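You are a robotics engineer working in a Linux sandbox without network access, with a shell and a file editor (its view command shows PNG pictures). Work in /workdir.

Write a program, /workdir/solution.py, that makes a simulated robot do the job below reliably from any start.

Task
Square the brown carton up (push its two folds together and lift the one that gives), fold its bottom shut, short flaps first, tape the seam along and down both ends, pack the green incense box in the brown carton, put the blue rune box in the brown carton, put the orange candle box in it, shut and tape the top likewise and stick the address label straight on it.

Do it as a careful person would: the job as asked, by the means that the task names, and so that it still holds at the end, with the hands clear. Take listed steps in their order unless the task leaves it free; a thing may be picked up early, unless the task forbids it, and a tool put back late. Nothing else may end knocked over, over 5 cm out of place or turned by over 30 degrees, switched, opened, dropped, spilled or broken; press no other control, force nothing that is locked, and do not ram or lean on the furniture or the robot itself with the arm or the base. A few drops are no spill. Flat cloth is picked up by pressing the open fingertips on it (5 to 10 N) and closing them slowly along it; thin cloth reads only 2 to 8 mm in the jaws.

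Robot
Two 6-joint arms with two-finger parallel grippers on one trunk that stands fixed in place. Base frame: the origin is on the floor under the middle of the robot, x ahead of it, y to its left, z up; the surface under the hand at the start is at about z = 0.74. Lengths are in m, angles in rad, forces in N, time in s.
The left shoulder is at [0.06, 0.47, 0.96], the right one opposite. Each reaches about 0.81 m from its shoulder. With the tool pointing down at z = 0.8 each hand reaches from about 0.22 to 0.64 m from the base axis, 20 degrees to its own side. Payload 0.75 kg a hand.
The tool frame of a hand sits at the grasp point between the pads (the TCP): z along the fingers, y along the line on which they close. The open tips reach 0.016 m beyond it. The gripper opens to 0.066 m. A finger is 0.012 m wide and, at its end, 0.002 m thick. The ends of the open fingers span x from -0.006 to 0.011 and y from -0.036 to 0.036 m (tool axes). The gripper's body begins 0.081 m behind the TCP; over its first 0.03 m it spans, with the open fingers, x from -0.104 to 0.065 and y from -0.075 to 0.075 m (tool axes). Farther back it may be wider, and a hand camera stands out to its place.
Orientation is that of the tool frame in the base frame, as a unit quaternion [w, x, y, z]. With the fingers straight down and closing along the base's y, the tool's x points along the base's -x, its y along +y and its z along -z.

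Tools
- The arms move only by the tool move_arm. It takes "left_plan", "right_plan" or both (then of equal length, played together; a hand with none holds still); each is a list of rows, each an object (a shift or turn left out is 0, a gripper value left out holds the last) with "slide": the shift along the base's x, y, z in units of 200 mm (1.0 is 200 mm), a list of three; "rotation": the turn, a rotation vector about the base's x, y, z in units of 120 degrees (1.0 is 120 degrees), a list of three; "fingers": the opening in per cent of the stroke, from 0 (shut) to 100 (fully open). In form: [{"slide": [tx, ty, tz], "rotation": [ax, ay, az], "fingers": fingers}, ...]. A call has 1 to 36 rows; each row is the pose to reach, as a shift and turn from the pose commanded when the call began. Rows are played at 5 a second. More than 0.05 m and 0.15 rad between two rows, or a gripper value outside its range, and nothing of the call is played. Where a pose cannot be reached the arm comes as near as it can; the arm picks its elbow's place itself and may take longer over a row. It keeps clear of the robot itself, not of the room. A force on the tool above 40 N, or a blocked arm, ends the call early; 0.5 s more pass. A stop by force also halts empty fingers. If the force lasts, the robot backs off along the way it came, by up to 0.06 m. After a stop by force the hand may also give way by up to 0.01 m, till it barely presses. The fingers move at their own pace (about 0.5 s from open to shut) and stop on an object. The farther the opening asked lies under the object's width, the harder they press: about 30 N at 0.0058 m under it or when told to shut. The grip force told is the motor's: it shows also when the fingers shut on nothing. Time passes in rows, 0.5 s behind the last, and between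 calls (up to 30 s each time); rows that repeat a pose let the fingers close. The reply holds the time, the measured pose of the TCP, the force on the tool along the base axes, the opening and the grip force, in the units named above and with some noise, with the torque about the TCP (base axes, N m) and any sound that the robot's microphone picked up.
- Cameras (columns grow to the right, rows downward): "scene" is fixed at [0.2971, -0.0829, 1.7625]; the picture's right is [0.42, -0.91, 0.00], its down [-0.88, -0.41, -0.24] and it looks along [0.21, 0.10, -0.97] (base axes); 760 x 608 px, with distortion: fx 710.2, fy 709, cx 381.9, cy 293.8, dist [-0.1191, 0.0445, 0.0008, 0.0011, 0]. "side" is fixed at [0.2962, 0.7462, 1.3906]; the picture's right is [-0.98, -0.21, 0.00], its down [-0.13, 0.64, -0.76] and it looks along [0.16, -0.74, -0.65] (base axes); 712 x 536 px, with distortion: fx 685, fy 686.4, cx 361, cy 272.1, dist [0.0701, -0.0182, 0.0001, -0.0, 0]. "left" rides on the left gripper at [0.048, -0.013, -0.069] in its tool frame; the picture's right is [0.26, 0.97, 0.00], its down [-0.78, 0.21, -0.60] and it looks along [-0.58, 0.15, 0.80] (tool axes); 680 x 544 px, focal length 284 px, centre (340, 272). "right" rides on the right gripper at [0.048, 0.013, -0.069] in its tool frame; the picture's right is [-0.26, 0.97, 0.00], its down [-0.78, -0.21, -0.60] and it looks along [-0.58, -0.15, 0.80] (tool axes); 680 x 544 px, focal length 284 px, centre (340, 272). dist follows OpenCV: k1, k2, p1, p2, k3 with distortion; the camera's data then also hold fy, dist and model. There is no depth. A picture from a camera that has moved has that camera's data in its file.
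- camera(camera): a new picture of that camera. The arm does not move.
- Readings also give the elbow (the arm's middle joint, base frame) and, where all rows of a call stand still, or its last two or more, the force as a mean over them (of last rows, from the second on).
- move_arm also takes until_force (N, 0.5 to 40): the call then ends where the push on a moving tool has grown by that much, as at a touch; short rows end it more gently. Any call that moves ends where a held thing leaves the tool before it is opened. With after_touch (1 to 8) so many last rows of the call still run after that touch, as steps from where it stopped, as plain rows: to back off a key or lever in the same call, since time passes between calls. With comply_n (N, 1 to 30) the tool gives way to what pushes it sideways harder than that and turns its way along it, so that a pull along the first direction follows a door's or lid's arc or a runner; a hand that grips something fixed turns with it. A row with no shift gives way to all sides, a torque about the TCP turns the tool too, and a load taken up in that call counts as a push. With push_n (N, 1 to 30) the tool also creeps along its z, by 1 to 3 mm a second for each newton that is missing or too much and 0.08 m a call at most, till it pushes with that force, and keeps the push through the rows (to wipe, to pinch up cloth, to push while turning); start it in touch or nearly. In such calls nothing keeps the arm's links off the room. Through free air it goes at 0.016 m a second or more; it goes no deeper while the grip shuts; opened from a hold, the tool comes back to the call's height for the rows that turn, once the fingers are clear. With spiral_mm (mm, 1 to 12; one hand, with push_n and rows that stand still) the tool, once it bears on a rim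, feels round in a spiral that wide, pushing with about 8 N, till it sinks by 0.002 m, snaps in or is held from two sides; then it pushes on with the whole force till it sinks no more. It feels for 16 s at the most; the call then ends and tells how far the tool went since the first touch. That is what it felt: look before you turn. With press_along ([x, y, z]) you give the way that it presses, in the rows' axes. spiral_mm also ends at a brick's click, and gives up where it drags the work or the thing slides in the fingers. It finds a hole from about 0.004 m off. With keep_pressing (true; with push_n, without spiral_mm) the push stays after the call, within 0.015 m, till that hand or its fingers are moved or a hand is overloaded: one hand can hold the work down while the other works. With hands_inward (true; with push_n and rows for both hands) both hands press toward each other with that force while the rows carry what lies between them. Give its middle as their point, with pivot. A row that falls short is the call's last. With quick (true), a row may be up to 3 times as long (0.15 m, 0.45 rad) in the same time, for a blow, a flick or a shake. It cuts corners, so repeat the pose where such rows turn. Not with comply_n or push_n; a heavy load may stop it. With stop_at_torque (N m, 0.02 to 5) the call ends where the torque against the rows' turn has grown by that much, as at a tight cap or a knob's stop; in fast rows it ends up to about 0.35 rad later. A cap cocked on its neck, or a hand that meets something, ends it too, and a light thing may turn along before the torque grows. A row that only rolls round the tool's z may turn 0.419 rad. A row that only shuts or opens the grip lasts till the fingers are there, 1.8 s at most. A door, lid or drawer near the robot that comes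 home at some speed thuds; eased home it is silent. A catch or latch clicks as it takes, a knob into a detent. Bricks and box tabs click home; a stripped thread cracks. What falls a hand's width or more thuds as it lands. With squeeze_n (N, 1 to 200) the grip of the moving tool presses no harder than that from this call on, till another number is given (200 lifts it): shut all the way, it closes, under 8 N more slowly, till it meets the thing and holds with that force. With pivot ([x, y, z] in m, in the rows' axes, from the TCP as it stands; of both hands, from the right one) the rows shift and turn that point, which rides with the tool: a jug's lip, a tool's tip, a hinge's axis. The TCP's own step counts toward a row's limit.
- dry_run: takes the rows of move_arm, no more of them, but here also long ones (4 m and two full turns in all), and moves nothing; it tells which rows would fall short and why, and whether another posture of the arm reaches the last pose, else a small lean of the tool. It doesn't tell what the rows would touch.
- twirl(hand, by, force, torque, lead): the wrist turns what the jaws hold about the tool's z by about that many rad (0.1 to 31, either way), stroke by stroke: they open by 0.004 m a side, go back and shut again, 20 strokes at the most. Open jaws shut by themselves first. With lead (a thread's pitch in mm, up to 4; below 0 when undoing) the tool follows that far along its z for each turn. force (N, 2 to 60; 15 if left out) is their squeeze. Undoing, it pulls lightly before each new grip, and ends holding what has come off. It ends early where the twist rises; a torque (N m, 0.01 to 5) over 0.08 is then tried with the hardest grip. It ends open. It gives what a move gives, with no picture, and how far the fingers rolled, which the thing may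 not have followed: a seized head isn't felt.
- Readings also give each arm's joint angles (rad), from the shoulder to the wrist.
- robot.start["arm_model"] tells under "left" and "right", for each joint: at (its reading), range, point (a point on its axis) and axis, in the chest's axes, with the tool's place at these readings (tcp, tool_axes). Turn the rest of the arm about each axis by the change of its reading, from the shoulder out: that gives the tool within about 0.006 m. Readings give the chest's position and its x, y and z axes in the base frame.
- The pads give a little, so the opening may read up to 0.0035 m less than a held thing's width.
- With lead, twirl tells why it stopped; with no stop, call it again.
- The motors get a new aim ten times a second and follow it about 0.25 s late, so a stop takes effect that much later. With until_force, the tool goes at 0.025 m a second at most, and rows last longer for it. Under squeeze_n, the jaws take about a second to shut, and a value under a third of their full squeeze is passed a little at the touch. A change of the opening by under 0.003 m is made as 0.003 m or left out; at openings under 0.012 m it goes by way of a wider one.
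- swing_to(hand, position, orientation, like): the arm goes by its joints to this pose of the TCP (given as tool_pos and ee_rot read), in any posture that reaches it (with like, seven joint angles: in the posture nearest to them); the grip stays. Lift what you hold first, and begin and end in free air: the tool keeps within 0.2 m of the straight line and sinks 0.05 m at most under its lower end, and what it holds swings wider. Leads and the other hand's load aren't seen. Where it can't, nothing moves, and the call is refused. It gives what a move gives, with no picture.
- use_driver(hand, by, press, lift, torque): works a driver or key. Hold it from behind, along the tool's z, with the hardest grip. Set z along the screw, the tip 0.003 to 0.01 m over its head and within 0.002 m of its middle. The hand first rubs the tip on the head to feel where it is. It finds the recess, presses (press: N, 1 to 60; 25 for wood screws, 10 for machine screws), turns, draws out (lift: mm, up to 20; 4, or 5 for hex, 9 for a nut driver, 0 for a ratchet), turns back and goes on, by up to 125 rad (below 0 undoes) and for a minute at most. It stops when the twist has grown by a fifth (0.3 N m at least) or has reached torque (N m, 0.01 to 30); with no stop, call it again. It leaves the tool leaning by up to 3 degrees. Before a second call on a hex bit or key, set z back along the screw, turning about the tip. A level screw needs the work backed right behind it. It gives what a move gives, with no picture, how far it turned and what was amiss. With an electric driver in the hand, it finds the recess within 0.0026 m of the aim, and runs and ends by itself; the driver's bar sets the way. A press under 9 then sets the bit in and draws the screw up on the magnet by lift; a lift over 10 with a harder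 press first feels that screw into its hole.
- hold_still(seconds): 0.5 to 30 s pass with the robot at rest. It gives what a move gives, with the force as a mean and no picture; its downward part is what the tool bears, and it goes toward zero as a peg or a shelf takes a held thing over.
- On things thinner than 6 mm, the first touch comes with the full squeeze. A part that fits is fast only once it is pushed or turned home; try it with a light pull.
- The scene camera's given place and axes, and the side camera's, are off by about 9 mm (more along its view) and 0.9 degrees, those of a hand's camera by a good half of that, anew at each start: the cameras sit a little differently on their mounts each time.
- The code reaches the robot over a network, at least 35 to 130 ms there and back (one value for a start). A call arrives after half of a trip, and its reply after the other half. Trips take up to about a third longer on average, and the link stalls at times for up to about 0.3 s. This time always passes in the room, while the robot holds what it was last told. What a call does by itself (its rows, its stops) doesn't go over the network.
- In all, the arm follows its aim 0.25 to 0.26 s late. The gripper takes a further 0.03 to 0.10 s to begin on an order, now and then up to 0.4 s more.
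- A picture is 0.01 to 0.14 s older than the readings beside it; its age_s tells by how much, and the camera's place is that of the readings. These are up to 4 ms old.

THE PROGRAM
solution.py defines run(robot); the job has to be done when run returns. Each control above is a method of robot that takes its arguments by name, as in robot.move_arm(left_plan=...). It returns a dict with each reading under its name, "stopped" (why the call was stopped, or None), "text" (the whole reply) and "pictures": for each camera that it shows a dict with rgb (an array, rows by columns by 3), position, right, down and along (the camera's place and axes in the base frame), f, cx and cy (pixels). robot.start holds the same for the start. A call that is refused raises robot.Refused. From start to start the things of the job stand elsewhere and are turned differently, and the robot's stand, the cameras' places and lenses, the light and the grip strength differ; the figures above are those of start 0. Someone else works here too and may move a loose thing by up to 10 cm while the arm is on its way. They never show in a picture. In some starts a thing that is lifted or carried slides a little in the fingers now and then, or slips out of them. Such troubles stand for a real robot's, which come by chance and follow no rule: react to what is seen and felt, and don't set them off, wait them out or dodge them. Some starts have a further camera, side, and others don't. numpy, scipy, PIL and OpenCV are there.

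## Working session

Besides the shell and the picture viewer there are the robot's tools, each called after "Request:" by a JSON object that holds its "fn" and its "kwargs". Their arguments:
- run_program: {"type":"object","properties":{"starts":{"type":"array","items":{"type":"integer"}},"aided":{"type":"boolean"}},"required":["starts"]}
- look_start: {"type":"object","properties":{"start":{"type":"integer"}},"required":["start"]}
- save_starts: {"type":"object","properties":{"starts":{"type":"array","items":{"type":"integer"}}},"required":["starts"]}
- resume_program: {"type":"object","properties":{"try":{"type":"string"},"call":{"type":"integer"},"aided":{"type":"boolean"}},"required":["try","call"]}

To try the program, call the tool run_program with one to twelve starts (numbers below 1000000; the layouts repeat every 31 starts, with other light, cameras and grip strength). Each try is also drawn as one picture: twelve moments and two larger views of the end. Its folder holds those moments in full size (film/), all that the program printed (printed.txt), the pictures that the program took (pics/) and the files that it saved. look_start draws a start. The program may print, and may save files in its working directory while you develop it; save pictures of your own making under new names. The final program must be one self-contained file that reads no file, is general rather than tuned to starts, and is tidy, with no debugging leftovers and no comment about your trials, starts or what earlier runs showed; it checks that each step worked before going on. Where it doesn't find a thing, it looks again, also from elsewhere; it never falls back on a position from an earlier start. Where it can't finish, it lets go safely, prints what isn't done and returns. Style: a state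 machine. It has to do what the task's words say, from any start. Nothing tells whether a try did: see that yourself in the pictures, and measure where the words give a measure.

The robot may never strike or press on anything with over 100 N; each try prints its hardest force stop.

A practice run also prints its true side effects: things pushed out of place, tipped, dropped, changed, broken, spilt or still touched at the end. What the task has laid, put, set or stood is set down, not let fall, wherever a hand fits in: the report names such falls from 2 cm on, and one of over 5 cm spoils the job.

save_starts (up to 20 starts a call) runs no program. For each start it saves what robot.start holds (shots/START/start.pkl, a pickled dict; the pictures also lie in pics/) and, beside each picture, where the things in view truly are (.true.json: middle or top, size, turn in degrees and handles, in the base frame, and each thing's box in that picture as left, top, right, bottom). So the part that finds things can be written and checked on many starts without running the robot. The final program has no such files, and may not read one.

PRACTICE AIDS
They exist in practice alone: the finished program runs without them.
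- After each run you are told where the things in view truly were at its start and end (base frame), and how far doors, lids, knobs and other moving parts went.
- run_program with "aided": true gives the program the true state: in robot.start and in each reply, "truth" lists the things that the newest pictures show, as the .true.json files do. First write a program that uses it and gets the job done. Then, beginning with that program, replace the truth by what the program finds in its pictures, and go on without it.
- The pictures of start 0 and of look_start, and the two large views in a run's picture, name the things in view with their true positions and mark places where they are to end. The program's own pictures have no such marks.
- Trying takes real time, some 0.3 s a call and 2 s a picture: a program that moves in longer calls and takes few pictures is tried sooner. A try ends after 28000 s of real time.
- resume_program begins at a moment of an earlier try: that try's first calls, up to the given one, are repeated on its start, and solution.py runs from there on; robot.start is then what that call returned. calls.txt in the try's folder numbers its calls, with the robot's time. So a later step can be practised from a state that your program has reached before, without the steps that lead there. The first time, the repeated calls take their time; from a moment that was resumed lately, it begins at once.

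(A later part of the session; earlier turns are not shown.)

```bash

    def balls(self, radius):
        """Rows (x, y, z, radius) of balls that roughly fill it."""
        grid = [np.linspace(-1, 1, math.ceil(h / radius * 1.3)) * (h - radius) if h > radius else [0] for h in self.half]
        middles = self.pose @ np.array(list(itertools.product(*grid)))
        middles = middles[self.distance(middles) < -0.5 * min(radius, self.half.min())]
        return np.column_stack([middles, np.full(len(middles), radius)])


class Guess:
    """Numbers to be estimated: what is expected, how far off that may be (0: fixed) and the best value so far."""

    def __init__(self, expected, spread):
        self.expected, self.spread = np.array(expected, float), np.array(spread, float)
        self.value = self.expected.copy()

    @property
    def pose(self):
        return Pose(self.value[:3], rv(self.value[3:]))


class Thing:
    """Solids that move as one. Its pose is a base, a correction that is being estimated, and how it rests."""

    SLIDING = (0.03, 0.03, 0, 0, 0, 0.3)

    def __init__(self, name, parts, rest=Pose(), symmetry=2 * math.pi):
        self.name, self.parts, self.rest, self.symmetry = name, parts, rest, symmetry
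        self.base = self.shift = None
        self.put(Pose())

    def put(self, base, spread=SLIDING):
        self.base, self.shift = base, Guess(np.zeros(6), spread)

    @property
    def ground(self):
        return self.base @ self.shift.pose

    @property
    def pose(self):
        return self.ground @ self.rest

    def solids(self):
        pose = self.pose
        return [part.placed(pose) for part in self.shape()]

    def shape(self):
        return self.parts

    def guesses(self):
        return [self.shift]


class Carton(Thing):
    """The carton about the middle of its walls: x along it to the left, y to the near wall, z to the end in work.

    Its form is the angle between its walls, then how far each flap of that end is folded (degrees).
    """

    FLAPS = tuple(HINGE)

    def __init__(self):
        super().__init__("brown carton", [])
        self.form, self.bottom_shut = Guess((2, 0, 0, 0, 0), np.zeros(5)), False
        self.lay()

    def lay(self):
        self.rest, self.lying = Pose(Z * (TABLE + HALF_WIDTH), Rx(-math.pi / 2)), True

    def stand(self):
        self.rest, self.lying = Pose(Z * (TABLE + self.foot)), False

    def expect(self, **angles):
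        """Set angles, by the name of a flap or as skew, each as (value, spread); the others stay as they are."""
        form = Guess(self.form.value, np.zeros(5))
        for name, (value, spread) in angles.items():
            i = (("skew",) + self.FLAPS).index(name)
            form.expected[i], form.value[i], form.spread[i] = value, value, spread
        self.form = form

    @property
    def foot(self):
        return ON_BOTTOM if self.bottom_shut else ON_FLAPS

    @property
    def skew(self):
        return self.form.value[0]

    def flap(self, name):
        return self.form.value[1 + self.FLAPS.index(name)]

    @property
    def middle(self):
        return self.pose @ Pose(-X * WIDTH / 2 * math.cos(rad(self.skew)))

    @property
    def top(self):
        """The frame at the height of the walls' upper edge."""
        return self.middle @ Pose(Z * HEIGHT / 2)

    def shape(self):
        """The four walls, the four flaps of the end in work, then the other four."""
        across = -vec(math.cos(rad(self.skew)), math.sin(rad(self.skew)), 0)
        near = Y * WIDTH / 2
        sides = ((near + (X * LENGTH + across * WIDTH) / 2, across, WIDTH),
                 (near + (across * WIDTH - X * LENGTH) / 2, -across, WIDTH),
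                 (near, X, LENGTH), (near + across * WIDTH, -X, LENGTH))
        walls, flaps = [], {1: [], -1: []}
        for name, (inner, along, width) in zip(self.FLAPS, sides):
            wall = Pose(inner, np.column_stack([along, (-along[1], along[0], 0), Z])) @ Pose(Y * BOARD / 2)
            walls.append(Solid(wall, (width, BOARD, HEIGHT), "card"))
            for end, angle in ((1, self.flap(name)), (-1, 90.0 * self.bottom_shut)):
                plate = wall @ Pose(Z * end * HINGE[name], Rx(end * rad(angle))) @ Pose(Z * end * FLAP / 2)
                flaps[end].append(Solid(plate, (width - 0.004, BOARD, FLAP), "card"))
        return walls + flaps[1] + flaps[-1]

    def guesses(self):
        return [self.shift, self.form]


def make_box(name):
    colour, size = BOXES[name]
    return Thing(name, [Solid(Pose(), size, colour)], Pose(Z * (TRAY + size[2] / 2)), math.pi)


def make_gun():
    """The tape gun about its roller: x from the handle to the roller, y to the roll, z up as it lies."""
    return Thing("tape gun", [Solid((-0.231, 0.032, 0), (0.128, 0.022, 0.032), "red"),
                              Solid((-0.105, 0.06, 0.001), (0.074, 0.074, 0.054), "red", drum=True),
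                              Solid((-0.105, 0.06, 0), (0.106, 0.106, 0.048), "tape", drum=True),
                              Solid((0, 0, 0), (0.025, 0.025, 0.052), "dark", drum=True),
                              Solid((-0.09, 0.02, -0.0275), (0.19, 0.05, 0.003))], Pose(Z * (TRAY + 0.029)))


def make_feeder():
    """The feeder about its label, x from the label's free end inwards."""
    return Thing("label feeder", [Solid(Pose(), (LABEL_LENGTH, LABEL_WIDTH, 0.0006), "white"),
                                  Solid((0.0253, 0, -0.038), (0.118, 0.12, 0.074), "dark")], Pose(Z * FEEDER_TOP))


def make_tray(name, length, width):
    return Thing(name, [Solid(Pose(), (length, width, TRAY - TABLE), "card")], Pose(Z * (TRAY + TABLE) / 2), math.pi)


def make_leaflet():
    """The leaflet about the middle of its foot; it leans towards x."""
    sheet = Pose(R=Ry(rad(35))) @ Pose(Z * 0.16)
    return Thing("leaflet", [Solid(sheet, (0.003, 0.42, 0.32), "white")], Pose(Z * TABLE))
E
cat > p/c_sight.py <<'E'


# ------------------------------------------------------------------ sight

# Colours as hue (degrees) with its tolerance and a range of strength, in log ratios against neutral grey.
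COLOURS = {"card": (54, 26, 0.2, 0.75), "tape": (58, 22, 0.62, 2.0), "orange": (57, 18, 0.85, 3.0),
           "red": (8, 22, 0.55, 3.0), "blue": (-112, 35, 0.35, 3.0), "green": (140, 25, 0.62, 3.0)}


def soft(value, width):
    """0 well below zero, 1 well above."""
    return np.clip(0.5 + value / width, 0, 1)


class Camera:
    """A camera, and what is learnt about how it truly sits on its mount."""

    def __init__(self, name, arm=None):
        self.name, self.arm = name, arm
        scale = 0.55 if arm else 1.0
        self.error = Guess(np.zeros(6), vec(0.006, 0.006, 0.01, 0.011, 0.011, 0.011) * scale)
        self.mount = None

    def pose(self, told, readings):
        arm = self.arm
        if arm is None:
            return told @ self.error.pose
        return fk(arm.hand, readings[arm][0] + arm.offsets.value) @ self.mount @ self.error.pose


class View:
    """One picture, with the arms' readings at its time."""

    def __init__(self, camera, picture, arms):
        self.camera, self.readings = camera, {arm: (arm.read, arm.width) for arm in arms}
        u, _, v = np.linalg.svd(np.column_stack([picture["right"], picture["down"], picture["along"]]))
        self.told = Pose(picture["position"], u @ v)
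        if camera.arm:
            camera.mount = fk(camera.arm.hand, camera.arm.read).inv() @ self.told
        self.focal, self.centre = vec(picture["f"], picture.get("fy", picture["f"])), vec(picture["cx"], picture["cy"])
        self.dist = picture.get("dist", np.zeros(5))
        self.rgb = cv2.GaussianBlur(np.asarray(picture["rgb"], np.float32), (0, 0), 0.6)
        self.size = vec(self.rgb.shape[1], self.rgb.shape[0])
        self.light = self.rgb.max(axis=2) / 255
        tint = -np.diff(np.log(cv2.GaussianBlur(self.rgb, (0, 0), 0.7) + 4), axis=2)
        greyish = (np.abs(tint - (0.05, 0.13)) < (0.11, 0.22)).all(axis=2) & (self.light > 0.3) & (self.light < 0.95)
        tint -= np.median(tint[greyish], axis=0) if greyish.sum() > 3000 else np.float32((0.06, 0.12))
        self.strength, self.hue = cv2.cartToPolar(tint[..., 0].copy(), tint[..., 1].copy(), angleInDegrees=True)
        self.masks = {}

    @property
    def pose(self):
        return self.camera.pose(self.told, self.readings)

    def mask(self, colour):
        """How well each pixel has that colour, from 0 to 1."""
        if colour not in self.masks:
            if colour in COLOURS:
                hue, tolerance, low, high = COLOURS[colour]
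                fits = (soft(tolerance - np.abs(wrap(self.hue - hue, 360)), 12) * soft(self.strength - low, 0.12)
                        * soft(high - self.strength, 0.2) * soft(self.light - 0.17, 0.08))
            else:
                low, high = {"white": (0.72, 2), "grey": (0.3, 0.75), "dark": (-1, 0.38)}[colour]
                fits = (soft(self.light - low, 0.08) * soft(high - self.light, 0.08)
                        * soft((0.4 if colour == "dark" else 0.17) - self.strength, 0.1))
            self.masks[colour] = fits.astype(np.float32)
        return self.masks[colour]

    def project(self, points, pose=None):
        """Pixels of points; what is behind the camera or far to its side lands far outside the picture."""
        pose = pose or self.pose
        local = (points - pose.p) @ pose.R
        xy = local[..., :2] / np.maximum(local[..., 2:], 1e-4)
        x, y, (k1, k2, p1, p2, k3) = xy[..., 0], xy[..., 1], self.dist
        r = np.minimum(x * x + y * y, 1.3 * ((self.size / 2 / self.focal) ** 2).sum())
        gain = 1 + r * (k1 + r * (k2 + r * k3))
        bent = np.stack([x * gain + 2 * p1 * x * y + p2 * (r + 2 * x * x),
                         y * gain + 2 * p2 * x * y + p1 * (r + 2 * y * y)], -1)
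        return np.clip(bent * self.focal + self.centre, -1e4, 1e4)

    def shows(self, points, pose=None):
        """Which points are in the picture and not hidden by the arms."""
        pose = pose or self.pose
        pixels = self.project(points, pose)
        free = ((pixels > 4) & (pixels < self.size - 5)).all(-1)
        rays, reach = unit(points - pose.p), np.linalg.norm(points - pose.p, axis=-1)
        for arm, (read, width) in self.readings.items():
            middles, radii = arm_balls(arm.hand, (read + arm.offsets.value)[None], width)
            own = arm is self.camera.arm
            middles = middles[0] - (self.pose @ self.camera.error.pose.inv() if own else pose).p
            for middle, radius in zip(middles, radii + (0.002 if own else 0.006)):
                if norm(middle) > radius + 0.005:
                    along = rays @ middle
                    free &= (along < 0) | (along > reach) | (middle @ middle - along * along > radius * radius)
        return free

    @staticmethod
    def sample(image, pixels):
        return cv2.remap(image, pixels.astype(np.float32), None, cv2.INTER_LINEAR, borderMode=cv2.BORDER_REPLICATE)


class Outline:
    """Points on the edges of a thing that should show in a view, and where the picture has them."""

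    def __init__(self, view, thing, others=(), parts=None, step=0.008):
        self.view, self.thing = view, thing
        solids, pose = thing.solids(), view.pose
        parts = [i for i, solid in enumerate(solids) if solid.colour] if parts is None else parts
        edges = [solids[i].edges(step) for i in parts]
        self.part = np.repeat(parts, [len(points) for points, _ in edges])
        self.local = np.vstack([points for points, _ in edges])
        along = np.vstack([directions @ solids[i].pose.R.T for i, (_, directions) in zip(parts, edges)])
        points = self.points(solids)
        solids = solids + list(others)

        def cast(targets):
            hits = [solid.hit(pose.p, unit(targets - pose.p)) for solid in solids]
            first, index = np.argmin([depth for depth, _ in hits], axis=0), np.arange(len(targets))
            return (np.array([depth for depth, _ in hits])[first, index], np.array([n for _, n in hits])[first, index],
                    first)

        reach = np.linalg.norm(points - pose.p, axis=1)
        seen = view.shows(points, pose) & (cast(points)[0] > reach - 0.0015)
        self.keep(seen)
        points, along, reach = points[seen], along[seen], reach[seen]
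        aside = unit(np.cross(points - pose.p, along)) * (reach * 1.2 / view.focal[0])[:, None]
        (depth_a, normal_a, solid_a), (depth_b, normal_b, solid_b) = cast(points + aside), cast(points - aside)
        colours, own = np.array([str(solid.colour) for solid in solids]), len(solids) - len(others)
        mine_a, mine_b = [np.isfinite(depth) & (first < own) & (colours[first] == colours[self.part])
                          for depth, first in ((depth_a, solid_a), (depth_b, solid_b))]
        step_in_depth = np.abs(np.minimum(depth_a, 9) - np.minimum(depth_b, 9)) > 0.012
        real = (mine_a != mine_b) | (mine_a & (step_in_depth | (np.abs((normal_a * normal_b).sum(1)) < 0.9)))
        self.keep(real)
        self.pixels, self.rim = view.project(points[real], pose), (mine_a != mine_b)[real]
        tangent = unit(view.project(points[real] + along[real] * 0.001, pose) - self.pixels)
        self.normal = tangent[:, ::-1] * (1, -1)
        outward = view.project((points + aside * np.where(mine_a, -1, 1)[:, None])[real], pose) - self.pixels
        self.normal *= np.sign((self.normal * outward).sum(1))[:, None]
        self.colour = colours[self.part]
        self.offset = self.clarity = np.zeros(len(self.pixels))

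    def keep(self, which):
        self.part, self.local = self.part[which], self.local[which]

    def points(self, solids):
        R, p = np.array([solid.pose.R for solid in solids]), np.array([solid.pose.p for solid in solids])
        return (R[self.part] @ self.local[..., None])[..., 0] + p[self.part]

    def match(self, reach):
        """Look across each edge, so many pixels either way, for a step that has the thing's colour on its inner side."""
        if not len(self.pixels):
            return self
        steps = np.arange(-math.ceil(reach) - 3, math.ceil(reach) + 4)
        line = self.pixels[:, None] + self.normal[:, None] * steps[:, None]
        side = (self.normal[:, ::-1] * (1, -1))[:, None]
        profile = sum(View.sample(self.view.rgb, line + side * shift) for shift in (-1.5, 0, 1.5)) / 3
        change = profile[:, 2:] - profile[:, :-2]
        grey = change.mean(axis=2, keepdims=True)
        edge = np.sqrt(grey[..., 0] ** 2 + 2.5 * ((change - grey) ** 2).sum(axis=2))
        member = np.zeros(line.shape[:2])
        for colour in set(self.colour):
            member[self.colour == colour] = View.sample(self.view.mask(colour), line[self.colour == colour])
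        inner, outer, here = member[:, :-6], member[:, 6:], edge[:, 2:-2]
        gate = np.where(self.rim[:, None], (0.1 + 0.9 * inner) * (1 - 0.7 * outer), 0.1 + 0.5 * np.maximum(inner, outer))
        peak = (here >= edge[:, 1:-3]) & (here >= edge[:, 3:-1])
        merit = peak * gate * here / (here + 10) * np.exp(-0.5 * (steps[3:-3] / reach) ** 2)
        best, index = merit.argmax(1), np.arange(len(merit))
        before, top, after = (edge[index, best + k] for k in (1, 2, 3))
        self.offset = steps[3:-3][best] + np.clip(0.5 * (after - before) / (2 * top - before - after + 1e-6), -0.5, 0.5)
        self.clarity = soft(merit[index, best] - 0.14, 0.14)
        return self

    def misses(self, solids):
        found = self.pixels + self.normal * self.offset[:, None]
        return ((self.view.project(self.points(solids)) - found) * self.normal).sum(1)


def solids_of(things, but=None):
    return [solid for thing in things if thing is not but for solid in thing.solids()]


def fit(guesses, sightings, things, reaches, rims_above=6):
    """Adjust the guesses till the things' edges lie on those in the pictures, looking ever less far for them.

    A sighting is a view and a thing in it; the other things may hide parts of that.
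    """
    free = [(guess, i) for guess in guesses for i in np.flatnonzero(guess.spread)]
    spread = np.array([guess.spread[i] for guess, i in free])
    for reach in reaches:
        outlines = [Outline(view, thing, solids_of(things, thing)).match(reach) for view, thing in sightings]
        outlines = [outline for outline in outlines if len(outline.pixels)]
        if not outlines:
            return
        trust = np.concatenate([o.clarity * (o.rim | (reach <= rims_above)) / (1 + len(o.pixels) / 60) for o in outlines])

        def misses():
            solids = {thing: thing.solids() for thing in {outline.thing for outline in outlines}}
            return np.concatenate([outline.misses(solids[outline.thing]) for outline in outlines])

        error, columns = misses(), []
        for guess, i in free:
            guess.value[i] += guess.spread[i] * 1e-3
            columns.append((misses() - error) * 1e3)
            guess.value[i] -= guess.spread[i] * 1e-3
        J, move = np.array(columns).T, np.zeros(len(free))
        stray = np.array([guess.value[i] - guess.expected[i] for guess, i in free]) / spread
        for scale in np.geomspace(reach, max(0.7, reach / 5), 6):
            weight = trust / (1 + ((error + J @ move) / scale) ** 2) ** 2 / max(1.0, reach / 3) ** 2
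            move = -np.linalg.solve(J.T @ (J * weight[:, None]) + np.eye(len(free)), J.T @ (weight * error) + stray)
        for (guess, i), change in zip(free, move * spread):
            guess.value[i] += change


def agreement(thing, views, things, parts=None):
    """How many points on a thing's rim should show in these views, and which share of them the pictures bear out."""
    outlines = [Outline(view, thing, solids_of(things, thing), parts).match(2) for view in views]
    count = sum(outline.rim.sum() for outline in outlines)
    return count, sum((outline.clarity * outline.rim * (np.abs(outline.offset) < 2)).sum() for outline in outlines) / max(count, 1)


def from_above(view, middle, half, z, cell):
    """The points of a level square, rows along x and columns along y, and their pixels."""
    ticks = np.arange(-round(half / cell), round(half / cell) + 1) * cell
    points = np.stack(np.broadcast_arrays(middle[0] + ticks[:, None], middle[1] + ticks, z), -1)
    return points, view.project(points)


def candidates(thing, view, around, reach, yaws, count=3, cell=0.004):
    """Ground poses within reach of a point at which the thing's colours best cover those of the picture."""
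    solids = [solid.placed(thing.rest) for solid in thing.shape() if solid.colour]
    corners = [solid.corners() for solid in solids]
    pivot = np.vstack(corners).mean(0) * (1, 1, 0)
    level, eye = np.vstack(corners)[:, 2].mean(), view.pose.p
    size = max(np.linalg.norm((points - pivot)[:, :2], axis=1).max() for points in corners) * 1.4 + 0.03
    points, pixels = from_above(view, around, reach + size, level, cell)
    shown, side, colours = view.shows(points), 2 * round(size / cell) + 1, [solid.colour for solid in solids]
    maps = {colour: (shown * (2 * View.sample(view.mask(colour), pixels) - 1)).astype(np.float32) for colour in colours}
    scores = []
    for yaw in yaws:
        stamp = np.zeros((side, side), np.uint8)
        for k in np.argsort([-norm(solid.pose.p - eye * Z) for solid in solids]):
            placed = (corners[k] - pivot) @ Rz(yaw).T + (around[0], around[1], 0)
            cast = eye + (placed - eye) * ((level - eye[2]) / (placed[:, 2:] - eye[2]))
            hull = cv2.convexHull(np.int32(((cast[:, :2] - around[:2]) / cell + side // 2)[:, ::-1] * 8))
            cv2.fillConvexPoly(stamp, hull, list(maps).index(colours[k]) + 1, shift=3)
        ring = (cv2.dilate(stamp, np.ones((7, 7), np.uint8)) > 0) & (stamp == 0)
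        score = 0
        for k, image in enumerate(maps.values()):
            inside = stamp == k + 1
            kernel = inside / max(inside.sum(), 30) - 0.5 * ring / ring.sum()
            score = score + cv2.matchTemplate(image, kernel.astype(np.float32), cv2.TM_CCORR) / len(maps) / 1.5
        scores.append(score)
    scores, found = np.array(scores), []
    offsets = (np.arange(scores.shape[1]) - scores.shape[1] // 2) * cell
    for _ in range(count):
        k, i, j = np.unravel_index(scores.argmax(), scores.shape)
        ground = flat_pose(around[0] + offsets[i], around[1] + offsets[j], yaws[k]) @ Pose(-pivot)
        found.append((float(scores[k, i, j]), ground))
        alike = np.abs(wrap(np.asarray(yaws) - yaws[k], thing.symmetry)) < 0.4
        scores[alike, max(0, i - 8):i + 9, max(0, j - 8):j + 9] = -9
    return found
E
cat > p/d_motion.py <<'E'


# ------------------------------------------------------------------ motion

class Arm:
    """One soft arm: where it is, where it is meant to be, and the command that takes it there."""

    def __init__(self, hand):
        self.hand, self.side = hand, SIDE[hand]
        self.offsets = Guess(np.zeros(6), np.radians([0.7, 0.8, 0.9, 1.8, 1.1, 3.0]))     # true angles less readings
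        self.camera = Camera(hand, self)
        self.read = self.goal = self.asked = self.sent = None
        self.rub = np.zeros(6)          # the side on which each joint's friction bears
        self.trim = np.zeros(6)         # what feedback has added to the command
        self.load = None                # (weight in N, its place in the tool frame)
        self.held = None                # balls that cover what it holds, in the tool frame
        self.width = 0.0

    def take(self, reply):
        q = np.delete(np.array(reply[self.hand + "_joint angles"], float), 2)
        tool, J = jacobian(self.hand, q)
        self.read = q + np.linalg.pinv(J[:3], 0.05) @ (np.array(reply[self.hand + "_tool_pos"]) - tool.p)
        self.width = reply[self.hand + "_gripper_width"]

    def restart(self, reply):
        """The robot has put its command where the arm stands."""
        self.sent = Pose(reply[self.hand + "_tool_pos"], from_quat(reply[self.hand + "_ee_rot"]))
        self.goal, self.asked, self.rub, self.trim = self.q, self.read, np.zeros(6), np.zeros(6)

    @property
    def q(self):
        return self.read + self.offsets.value

    @property
    def pose(self):
        return fk(self.hand, self.q)

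    @property
    def aim(self):
        return fk(self.hand, self.goal)

    def balls(self, postures=None, opening=None):
        postures = self.q[None] if postures is None else postures
        return arm_balls(self.hand, postures, self.width if opening is None else opening, self.held)

    def command(self, q, push=None):
        """The posture to ask for so that the arm goes to posture q, bearing its load and pushing with (force, point)."""
        self.rub = np.clip(self.rub + (q - self.goal) / 0.002, -1, 1)
        self.goal = q
        sag, friction = sag_and_friction(self.hand, q)
        lead = sag + friction * self.rub + self.trim
        tool, J = jacobian(self.hand, q)
        for force, point in ([(self.load[0] * Z, self.load[1])] if self.load else []) + ([push] if push else []):
            lead = lead + J.T @ np.r_[force, np.cross(tool.R @ point, force)] / STIFFNESS
        return np.clip(q - self.offsets.value + lead, LIMITS[:, 0] + 0.003, LIMITS[:, 1] - 0.003)


class Step:
    """A pose on a tool path, with the force to push with at a point of the tool."""

    def __init__(self, pose, force=None, at=TIP):
        self.pose, self.push = pose, None if force is None else (force, at)

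    def moved(self, shift):
        return Step(self.pose.moved(shift))

    def backed(self, distance):
        return Step(self.pose.backed(distance))


def touch(frame, point, axes, at=TIP, force=None):
    """The step that puts a point of the tool on a point of a frame; axes and force are given in that frame too."""
    return Step(frame @ Pose(point - axes @ at, axes), None if force is None else frame.R @ force, at)


def filled(poses, step):
    """The poses after the first, with others between them so that they are at most a step (m) apart."""
    path = []
    for start, end in zip(poses, poses[1:]):
        shift, turn = start.gap(end)
        path += [start.toward(end, t) for t in ramp(0, 1, 1 / max(1, shift / step, turn / min(0.15, step * 6)))]
    return path


def rows_between(hand, start, end):
    """Into how many rows a move between two postures has to be cut."""
    n = max(1, math.ceil(np.abs(end - start).max() / 0.14))
    while True:
        tool = fk(hand, np.linspace(start, end, n + 1))
        shift = np.linalg.norm(np.diff(tool.p, axis=0), axis=1).max()
        turn = np.arccos(np.clip(((tool.R[1:] * tool.R[:-1]).sum(axis=(1, 2)) - 1) / 2, -1, 1)).max()
        worst = max(shift / 0.044, turn / 0.135)
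        if worst <= 1:
            return n
        n = max(n + 1, math.ceil(n * worst))


class Body:
    """Both arms and the cameras, in true (calibrated) coordinates."""

    def __init__(self, robot):
        self.robot = robot
        self.arms = self.left, self.right = Arm("left"), Arm("right")
        self.scene = Camera("scene")
        self.heard = []
        for arm in self.arms:
            arm.take(robot.start)
            arm.restart(robot.start)
            View(arm.camera, robot.start["pictures"][arm.hand], self.arms)

    def other(self, arm):
        return self.left if arm is self.right else self.right

    def call(self, name, **arguments):
        try:
            reply = getattr(self.robot, name)(**arguments)
        except self.robot.Refused as refusal:
            raise Trouble(f"{name} was refused: {refusal}") from None
        if "left_tool_pos" in reply:
            for arm in self.arms:
                arm.take(reply)
        if reply.get("heard"):
            self.heard.append(str(reply["heard"]))
        return reply

    def picture(self, camera):
        return View(camera, self.call("camera", camera=camera.name)["pictures"][camera.name], self.arms)

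    def check(self, reply, arms):
        fault = reply["stopped"] or next((key for key in reply if "out of reach" in key), None)
        if fault:
            for arm in arms:
                arm.restart(reply)
            raise Trouble(fault)

    def swing(self, arm, q):
        """Go to a posture by the joints; this also fixes what the command is."""
        asked = arm.command(q)
        pose = fk(arm.hand, asked)
        reply = self.call("swing_to", hand=arm.hand, position=pose.p.tolist(), orientation=to_quat(pose.R),
                          like=np.insert(asked, 2, 0).tolist())
        arm.asked, arm.sent = asked, pose
        self.check(reply, [arm])

    def play(self, plans, opening=None, **options):
        """Play lists of (posture, push), one for each arm, together."""
        rows = {arm: [] for arm in plans}
        for i in range(max(len(plan) for plan in plans.values())):
            asked = {arm: arm.command(*plan[min(i, len(plan) - 1)]) for arm, plan in plans.items()}
            parts = max(rows_between(arm.hand, arm.asked, asked[arm]) for arm in plans)
            for arm in plans:
                rows[arm] += [fk(arm.hand, q) for q in np.linspace(arm.asked, asked[arm], parts + 1)[1:]]
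                arm.asked = asked[arm]
        fingers = {} if opening is None else {"fingers": float(np.clip(opening / STROKE * 100, 0, 100))}
        for first in range(0, len(rows[next(iter(plans))]), 36):
            arguments = dict(options)
            for arm in plans:
                base, part = arm.sent, rows[arm][first:first + 36]
                arguments[arm.hand + "_plan"] = [{"slide": ((pose.p - base.p) / 0.2).tolist(), **fingers,
                                                  "rotation": (lg(pose.R @ base.R.T) / rad(120)).tolist()} for pose in part]
                arm.sent = part[-1]
            self.check(self.call("move_arm", **arguments), plans)

    def follow(self, paths, opening=None):
        """Follow lists of steps, one for each arm, together."""
        plans = {}
        for arm, steps in paths.items():
            postures = ik(arm.hand, [step.pose for step in steps], np.sign(arm.goal[4]))
            if ease(np.vstack([arm.goal, postures])) < -0.12:
                raise Trouble(f"the {arm.hand} arm cannot follow its path")
            plans[arm] = [(q, step.push) for q, step in zip(postures, steps)]
        self.play(plans, opening)

    def go(self, targets, step=0.025, opening=None):
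        """Straight moves to a step, one for each arm, at so many metres a row."""
        n = max(len(filled([arm.aim, target.pose], step)) for arm, target in targets.items())
        self.follow({arm: [Step(arm.aim.toward(target.pose, t)) for t in ramp(0, 1, 1 / n)]
                     for arm, target in targets.items()}, opening)

    def pass_through(self, arm, postures, opening=None):
        """Go through postures by the joints. A straight wrist is crossed by swings, as tool paths stick there."""
        fine = [q for a, b in zip([arm.goal] + postures, postures)
                for q in a + (b - a) * ramp(0, 1, 0.13 / max(np.abs(b - a).max(), 1e-6))[:, None]]
        run, crossing = [], abs(arm.goal[4]) < STRAIGHT_WRIST * 0.9
        for q in fine:
            bent = abs(q[4]) > STRAIGHT_WRIST * 0.9
            if bent and not crossing:
                run.append((q, None))
                continue
            if run:
                self.play({arm: run}, opening)
            run, crossing = [], not bent
            if bent or (np.abs(q - arm.goal).max() > 0.6 and abs(q[4]) > 0.06):
                self.swing(arm, q)
        if run or opening is not None:
            self.play({arm: run or [(arm.goal, None)]}, opening)

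    def settle(self, *arms, within=0.0012):
        """In free air, take out what is left between aim and reading."""
        for _ in range(3):
            off = [arm for arm in arms
                   if norm(arm.pose @ TIP - arm.aim @ TIP) > within or arm.pose.gap(arm.aim)[1] > 0.012]
            if not off:
                break
            for arm in off:
                error = arm.goal - arm.q
                matters = np.abs(error) > vec(1, 1, 1.5, 2.5, 2.5, 5) * 1e-3
                turning = matters & (np.sign(error) != np.sign(arm.rub))
                arm.rub = np.where(matters, np.sign(error), arm.rub)
                arm.trim = np.clip(arm.trim + np.where(turning, 0.3, 0.9) * error * matters, -0.06, 0.06)
            self.play({arm: [(arm.goal, None)] for arm in off})

    def grip(self, arms, opening):
        self.play({arm: [(arm.goal, None)] * 2 for arm in arms}, opening)
E
cat > p/e_plan.py <<'E'


# ------------------------------------------------------------------ planning

ROOMY = 0.04            # clearances count up to this


def clearance(balls, solids, touchable=(), other=None):
    """For each posture, how far the balls stay from the solids and from other balls. Fingertips may meet the touchable."""
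    middles, radii = balls
    room = np.full(middles.shape[:2], ROOMY)
    for solid, first in [(solid, 0) for solid in solids] + [(solid, FINGERTIPS) for solid in touchable]:
        extent = np.abs(solid.pose.R) @ solid.half + ROOMY
        near = (np.abs(middles - solid.pose.p) < extent + radii[:, None]).all(-1)
        near[:, :first] = False
        if near.any():
            room[near] = np.minimum(room[near], solid.distance(middles[near]) - radii[np.nonzero(near)[1]])
    room = room.min(1)
    if other is not None:
        theirs = np.broadcast_to(other[0], (len(middles),) + other[0].shape[1:])
        squares = ((middles ** 2).sum(-1)[..., None] + (theirs ** 2).sum(-1)[:, None]
                   - 2 * middles @ np.swapaxes(theirs, 1, 2))
        room = np.minimum(room, (np.sqrt(np.maximum(squares, 0)) - radii[:, None] - other[1]).min(axis=(1, 2)))
    return room


class Way:
    """A way of doing a tool path: the option that gave it, its postures and how well it goes."""

    def __init__(self, option, postures, merit):
        self.option, self.postures, self.merit = option, postures, merit
        self.room = ROOMY

    @property
    def start(self):
        return self.postures[0]


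def ways(arm, make, options, solids, touchable=(), opening=0.0, other=None, cost=None, least=0.002, bends=(1, -1),
         enough=0.015):
    """Among the tool paths make(*option), the best that the arm can follow clear of everything; None if there is none.

    Of two that both go with ease, the one of less cost(*option) wins.
    """
    feasible = []
    for option in options:
        poses = [step.pose for step in make(*option)]
        for bend in bends:
            postures = ik(arm.hand, poses, bend)
            slack = ease(postures)
            if slack > 0:
                merit = min(slack, 0.2) - (cost(*option) if cost else 0) - 0.004 * np.abs(postures[0] - arm.goal).sum()
                feasible.append(Way(option, postures, merit))
    best = None
    for way in sorted(feasible, key=lambda way: -way.merit):
        if best and way.merit <= best.merit:
            break
        way.room = clearance(arm.balls(way.postures, opening), solids, touchable, other).min()
        way.merit -= 25 * max(0, enough - way.room)
        if way.room > least and (best is None or way.merit > best.merit):
            best = way
    return best


def route(arm, goal, solids, other, opening=None, allowed=None):
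    """Postures, ending at the goal, between which the joints can turn evenly without meeting anything."""
    start, random = arm.goal, np.random.default_rng(0)
    opening = max(arm.width, opening or 0)

    def room(postures):
        return clearance(arm.balls(postures, opening), solids, (), other)

    ends = np.array([start, goal])
    tight = room(ends)
    tight = np.minimum(tight * 0.7, tight - 0.002)

    def free(a, b):
        postures = np.linspace(a, b, 2 + int((np.abs(b - a) * (14, 14, 11, 5, 6, 3)).sum() * 2))
        need = (tight + 0.03 * np.abs(postures[:, None] - ends).sum(-1)).min(1)
        return (allowed is None or allowed(postures)) and (room(postures) > np.minimum(need, 0.02)).all()

    if free(start, goal):
        return [goal]
    reached = [[start], [goal]]
    for attempt in range(400):
        for end, near, far in ((0, *reached), (1, *reached[::-1])):
            wild = min(1.0, 0.15 + attempt / 120)
            via = (ends[end] + (ends[1 - end] - ends[end]) * random.uniform(0, 0.5) * random.integers(0, 2, 6)
                   - vec(0, 0.6, 0, 0, 0, 0) * random.uniform(0.1, 1) + random.normal(0, wild, 6) * (0.3, 0.2, 0.4, 1, 0.7, 1))
            via = np.clip(via, RANGE[:, 0], RANGE[:, 1])
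            if not free(ends[end], via):
                continue
            near.append(via)
            for partner in [far[0]] + sorted(far[1:], key=lambda q: np.abs(q - via).sum())[:2]:
                if free(via, partner):
                    return ([via, partner] if end == 0 else [partner, via]) + [goal]
    raise Trouble(f"no free way for the {arm.hand} arm")
E
python3 - <<'E'
import pickle
d=pickle.load(open('/workdir/shots/0/start.pkl','rb')); print(d['text'][:300])
import glob
for f in glob.glob('/workdir/runs/052_start6/rec.pkl'):
    r=pickle.load(open(f,'rb'))
    print([ (x[0],x[2].get('heard')) for x in r if x[2].get('heard')][:6]); print([list(x[2].keys()) for x in r if x[0]=='camera'][0])
E
```

```text
time: 0.0
left_tool_pos: [0.3233, 0.1439, 1.0399]
left_ee_rot: [-0.007, 0.001, 1.0, 0.009]
left_wrist_force: [0.0, -0.2, 0.0]
left_wrist_torque: [-0.02, -0.01, 0.01]
left_gripper_width: 0.066
left_finger_force: 0.0
left_joint angles: [0.89, 0.22, 0.0, 1.351, 0.002, 1.593, 0.887]
left_elbow: [0.138, 
[('move_arm', 'rip'), ('move_arm', 'rip'), ('move_arm', 'rip'), ('move_arm', 'snap')]
['stopped', 'text', 'taken', 'truth']
```

```bash
cd /workdir; ls; wc -l p/* src/* ; cat p/a_math.py
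```

```text
__pycache__
an1.py
an10.py
an11.py
an12.py
an2.py
an3.py
an4.py
an5.py
an6.py
an7.py
an8.py
an9.py
crop.py
ex
last.sh
lib.py
mk.sh
mosaic.py
old
p
pics
runs
sent.py
shots
show.sh
sl.sh
solution.py
src
start0
v
  221 p/a_math.py
  211 p/b_things.py
  261 p/c_sight.py
  214 p/d_motion.py
   97 p/e_plan.py
  205 src/a_math.py
  199 src/b_motion.py
   32 src/base0.py
   79 src/bot0.py
   49 src/c_things.py
   24 src/cam0.py
   89 src/dbg.py
   50 src/kin.py
 1731 total
"""Erect a carton, tape it, pack three boxes, shut it and label it, with two soft arms."""

import itertools
import math

import cv2
import numpy as np
from scipy.spatial.transform import Rotation

X, Y, Z = np.eye(3)
rad, deg = math.radians, math.degrees


class Trouble(Exception):
    """A step did not turn out as it should."""


# ------------------------------------------------------------------ geometry

def vec(*numbers):
    return np.array(numbers, float)


def norm(v):
    return float(np.linalg.norm(v))


def unit(v):
    return v / np.maximum(np.linalg.norm(v, axis=-1, keepdims=True), 1e-12)


def wrap(angle, period=2 * math.pi):
    return (angle + period / 2) % period - period / 2


def ramp(start, end, step):
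    """Values from start (left out) to end, at most a step apart."""
    return np.linspace(start, end, max(1, math.ceil(abs(end - start) / step)) + 1)[1:]


def rv(v):
    """Rotation matrix of a rotation vector."""
    return cv2.Rodrigues(np.array(v, float))[0]


def lg(R):
    """Rotation vector of a rotation matrix."""
    w = vec(R[2, 1] - R[1, 2], R[0, 2] - R[2, 0], R[1, 0] - R[0, 1]) / 2
    s, c = norm(w), (R[0, 0] + R[1, 1] + R[2, 2] - 1) / 2
    if c < -0.9:
        return Rotation.from_matrix(R).as_rotvec()
    return w if s < 1e-9 else w * (math.atan2(s, c) / s)


def spin(axis, angle):
    """Rotation matrix, or matrices, about a coordinate axis."""
    i, j, R = (axis + 1) % 3, (axis + 2) % 3, np.zeros(np.shape(angle) + (3, 3))
    c, s = np.cos(angle), np.sin(angle)
    R[..., axis, axis], R[..., i, i], R[..., j, j], R[..., j, i], R[..., i, j] = 1, c, c, s, -s
    return R


def Rx(angle):
    return spin(0, angle)


def Ry(angle):
    return spin(1, angle)


def Rz(angle):
    return spin(2, angle)


def from_quat(q):
    return Rotation.from_quat(np.roll(q, -1)).as_matrix()


def to_quat(R):
    return np.roll(Rotation.from_matrix(R).as_quat(), 1).tolist()


class Pose:
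    """A rigid frame; `@` chains frames or maps points."""

    def __init__(self, p=(0, 0, 0), R=None):
        self.p = np.array(p, float)
        self.R = np.eye(3) if R is None else R

    def __matmul__(self, other):
        if isinstance(other, Pose):
            return Pose(self.p + self.R @ other.p, self.R @ other.R)
        return np.asarray(other, float) @ self.R.T + self.p

    def inv(self):
        return Pose(-self.R.T @ self.p, self.R.T)

    def moved(self, shift):
        return Pose(self.p + shift, self.R)

    def backed(self, distance):
        return self.moved(-self.R[:, 2] * distance)

    def toward(self, other, t):
        return Pose(self.p + (other.p - self.p) * t, rv(lg(other.R @ self.R.T) * t) @ self.R)

    def gap(self, other):
        return norm(other.p - self.p), norm(lg(other.R @ self.R.T))

    @property
    def yaw(self):
        return math.atan2(self.R[1, 0], self.R[0, 0])


def flat_pose(x, y, yaw, z=0.0):
    return Pose((x, y, z), Rz(yaw))


def aim(heading, lean, roll=0.0):
    """Tool axes (angles in degrees): fingers down, leant so that they point towards the heading."""
    return Rz(rad(heading)) @ Ry(rad(180 - lean)) @ Rz(rad(roll))


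# ------------------------------------------------------------------ arm model

SIDE = {"left": 1.0, "right": -1.0}
UPPER_ARM, FOREARM, HAND_LENGTH, ELBOW_BEND = 0.30594, 0.3, 0.1997, 0.1974
LIMITS = np.array([[-3.054, 3.054], [-1.815, 1.2217], [0.035, 3.107],
                   [-3.054, 3.054], [-1.8326, 2.199], [-3.054, 3.054]])
RANGE = np.array([[-1.2, 1.75], [-0.7, 1.19], [0.47, 2.9],          # the part of the limits that plans may use
                  [-3.0, 3.0], [-1.79, 2.15], [-3.0, 3.0]])
STRAIGHT_WRIST = 0.2                                                # tool paths keep the wrist bent by more than this
STIFFNESS = vec(78, 340, 320, 48, 110, 25)
STROKE = 0.066
TIP, FORE_CORNER, REAR_CORNER = vec(0.003, 0, 0.016), vec(-0.003, 0, 0.016), vec(0.0095, 0, 0.016)


def shoulder(hand):
    return vec(0.06, 0.47 * SIDE[hand], 0.96)


def chain(hand, q):
    """For one posture or many: the tool's pose, the elbow, the wrist and the joints' axes."""
    m = -SIDE[hand]
    R = Rz(m * q[..., 0]) @ Ry(q[..., 1] + ELBOW_BEND)
    elbow, pitch = shoulder(hand) + R[..., 2] * UPPER_ARM, R[..., 1]
    R = R @ Ry(q[..., 2] - ELBOW_BEND)
    wrist, fore = elbow + R[..., 2] * FOREARM, R[..., 2]
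    R = R @ Rz(m * q[..., 3])
    nod = R[..., 1]
    R = R @ Ry(q[..., 4]) @ Rz(m * q[..., 5])
    return Pose(wrist + R[..., 2] * HAND_LENGTH, R), elbow, wrist, (m * Z, pitch, pitch, m * fore, nod, m * R[..., 2])


def fk(hand, q):
    return chain(hand, q)[0]


def jacobian(hand, q):
    tool, elbow, wrist, axes = chain(hand, q)
    points = np.array([shoulder(hand)] * 2 + [elbow] + [wrist] * 3)
    return tool, np.vstack([np.cross(axes, tool.p - points).T, np.transpose(axes)])


def ik(hand, poses, bend):
    """Postures for these poses with the wrist bent one way (1) or the other (-1); too far gives a straight elbow."""
    m, R = -SIDE[hand], np.array([pose.R for pose in poses])
    w = np.array([pose.p for pose in poses]) - R[..., 2] * HAND_LENGTH - shoulder(hand)
    c = ((w * w).sum(-1) - UPPER_ARM ** 2 - FOREARM ** 2) / (2 * UPPER_ARM * FOREARM)
    waist, elbow = np.arctan2(w[:, 1], w[:, 0]), np.arccos(np.clip(c, -1, 1))
    lift = (np.arctan2(np.hypot(w[:, 0], w[:, 1]), w[:, 2])
            - np.arctan2(FOREARM * np.sin(elbow), UPPER_ARM + FOREARM * np.cos(elbow)))
    M = bend * np.swapaxes(Rz(waist) @ Ry(lift + elbow), 1, 2) @ R
    return np.column_stack([m * waist, lift - ELBOW_BEND, elbow + ELBOW_BEND - np.maximum(c - 1, 0),
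                            m * np.arctan2(M[:, 1, 2], M[:, 0, 2]), bend * np.arccos(np.clip(bend * M[:, 2, 2], -1, 1)),
                            m * np.arctan2(M[:, 2, 1], -M[:, 2, 0])])


def ease(postures):
    """How far a run of postures stays from what the arm cannot do (rad); below 0 it cannot follow it."""
    if len(postures) > 1 and np.abs(np.diff(postures, axis=0)).max() > 2.5:
        return -1.0
    return float(min((postures - RANGE[:, 0]).min(), (RANGE[:, 1] - postures).min(),
                     np.abs(postures[:, 4]).min() - STRAIGHT_WRIST))


def sag_and_friction(hand, q):
    """How far a joint's command has to lead its reading: against gravity, and against friction."""
    tool, elbow, wrist, axes = chain(hand, q)
    base, along = shoulder(hand), tool.R[:, 2]
    links = [(0.8, base + (elbow - base) * 0.7), (0.32, elbow + (wrist - elbow) * 0.35),
             (0.41, elbow + (wrist - elbow) * 0.8), (0.1, wrist + along * 0.04),
             (0.55, wrist + along * 0.1 - tool.R[:, 0] * 0.01)]
    torque, mass, moment = np.zeros(6), 0.0, np.zeros(3)
    for j, pivot in zip(range(5, 0, -1), (wrist, wrist, wrist, elbow, base)):
        mass, moment = mass + links[j - 1][0], moment + links[j - 1][0] * links[j - 1][1]
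        lever = moment - mass * pivot
        torque[j] = 9.81 * (lever[0] * axes[j][1] - lever[1] * axes[j][0])
    sag = vec(0, -1.85, 0.9, 0, -1.0, 0) - vec(0, 2.85, 2.9, 16, 7, 0) * torque
    return sag * 1e-3, vec(4.9, 4.0 + 1.2 * abs(torque[1]), 8.5, 4.3, 3.2, 7.5) * 1e-3


# The arm as balls (x, y, z, radius in mm; tool frame). A finger's y counts from its pad.
FINGER_BALLS = np.array([(x, r, z, r) for z, r, across in (
    (13.5, 2.5, (-1, 7)), (5, 3.5, (-3.5, 9)), (-5, 5, (-6, 10)), (-17, 7.5, (-8, 11)), (-33, 10.5, (-11, 12)),
    (-52, 14, (-14, 14)), (-72, 15, (-8, 8))) for x in across]) / 1000
HAND_BALLS = np.array([(0, y, -97, 18) for y in (-60, -30, 0, 30, 60)] + [
    (53, 0, -83, 17), (32, 0, -97, 12), (-82, 0, -118, 28), (-45, 0, -118, 18), (0, 0, -125, 32), (0, 0, -162, 31),
    (0, 0, -200, 37)]) / 1000
FINGERTIPS = 20         # so many of the first balls make up the fingers' free ends


def arm_balls(hand, postures, opening, held=None):
    """Middles (posture, ball, 3) and radii of the balls that cover an arm and what it holds."""
    fingers = np.stack([(FINGER_BALLS + vec(0, opening / 2, 0, 0)) * vec(1, s, 1, 1) for s in (1, -1)], 1).reshape(-1, 4)
    own = np.vstack([fingers, HAND_BALLS] + ([] if held is None else [held]))
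    tool, elbow, wrist, _ = chain(hand, postures)
    limbs = [wrist + (elbow - wrist) * t for t in np.linspace(0.15, 1, 7)]
    limbs += [elbow + (shoulder(hand) - elbow) * t for t in (0.2, 0.4, 0.6)]
    middles = np.concatenate([tool.p[:, None] + own[:, :3] @ np.swapaxes(tool.R, 1, 2), np.stack(limbs, 1)], 1)
    return middles, np.r_[own[:, 3], 0.04, 0.04, 0.034, 0.03, 0.03, 0.035, 0.05, 0.05, 0.05, 0.05]
```

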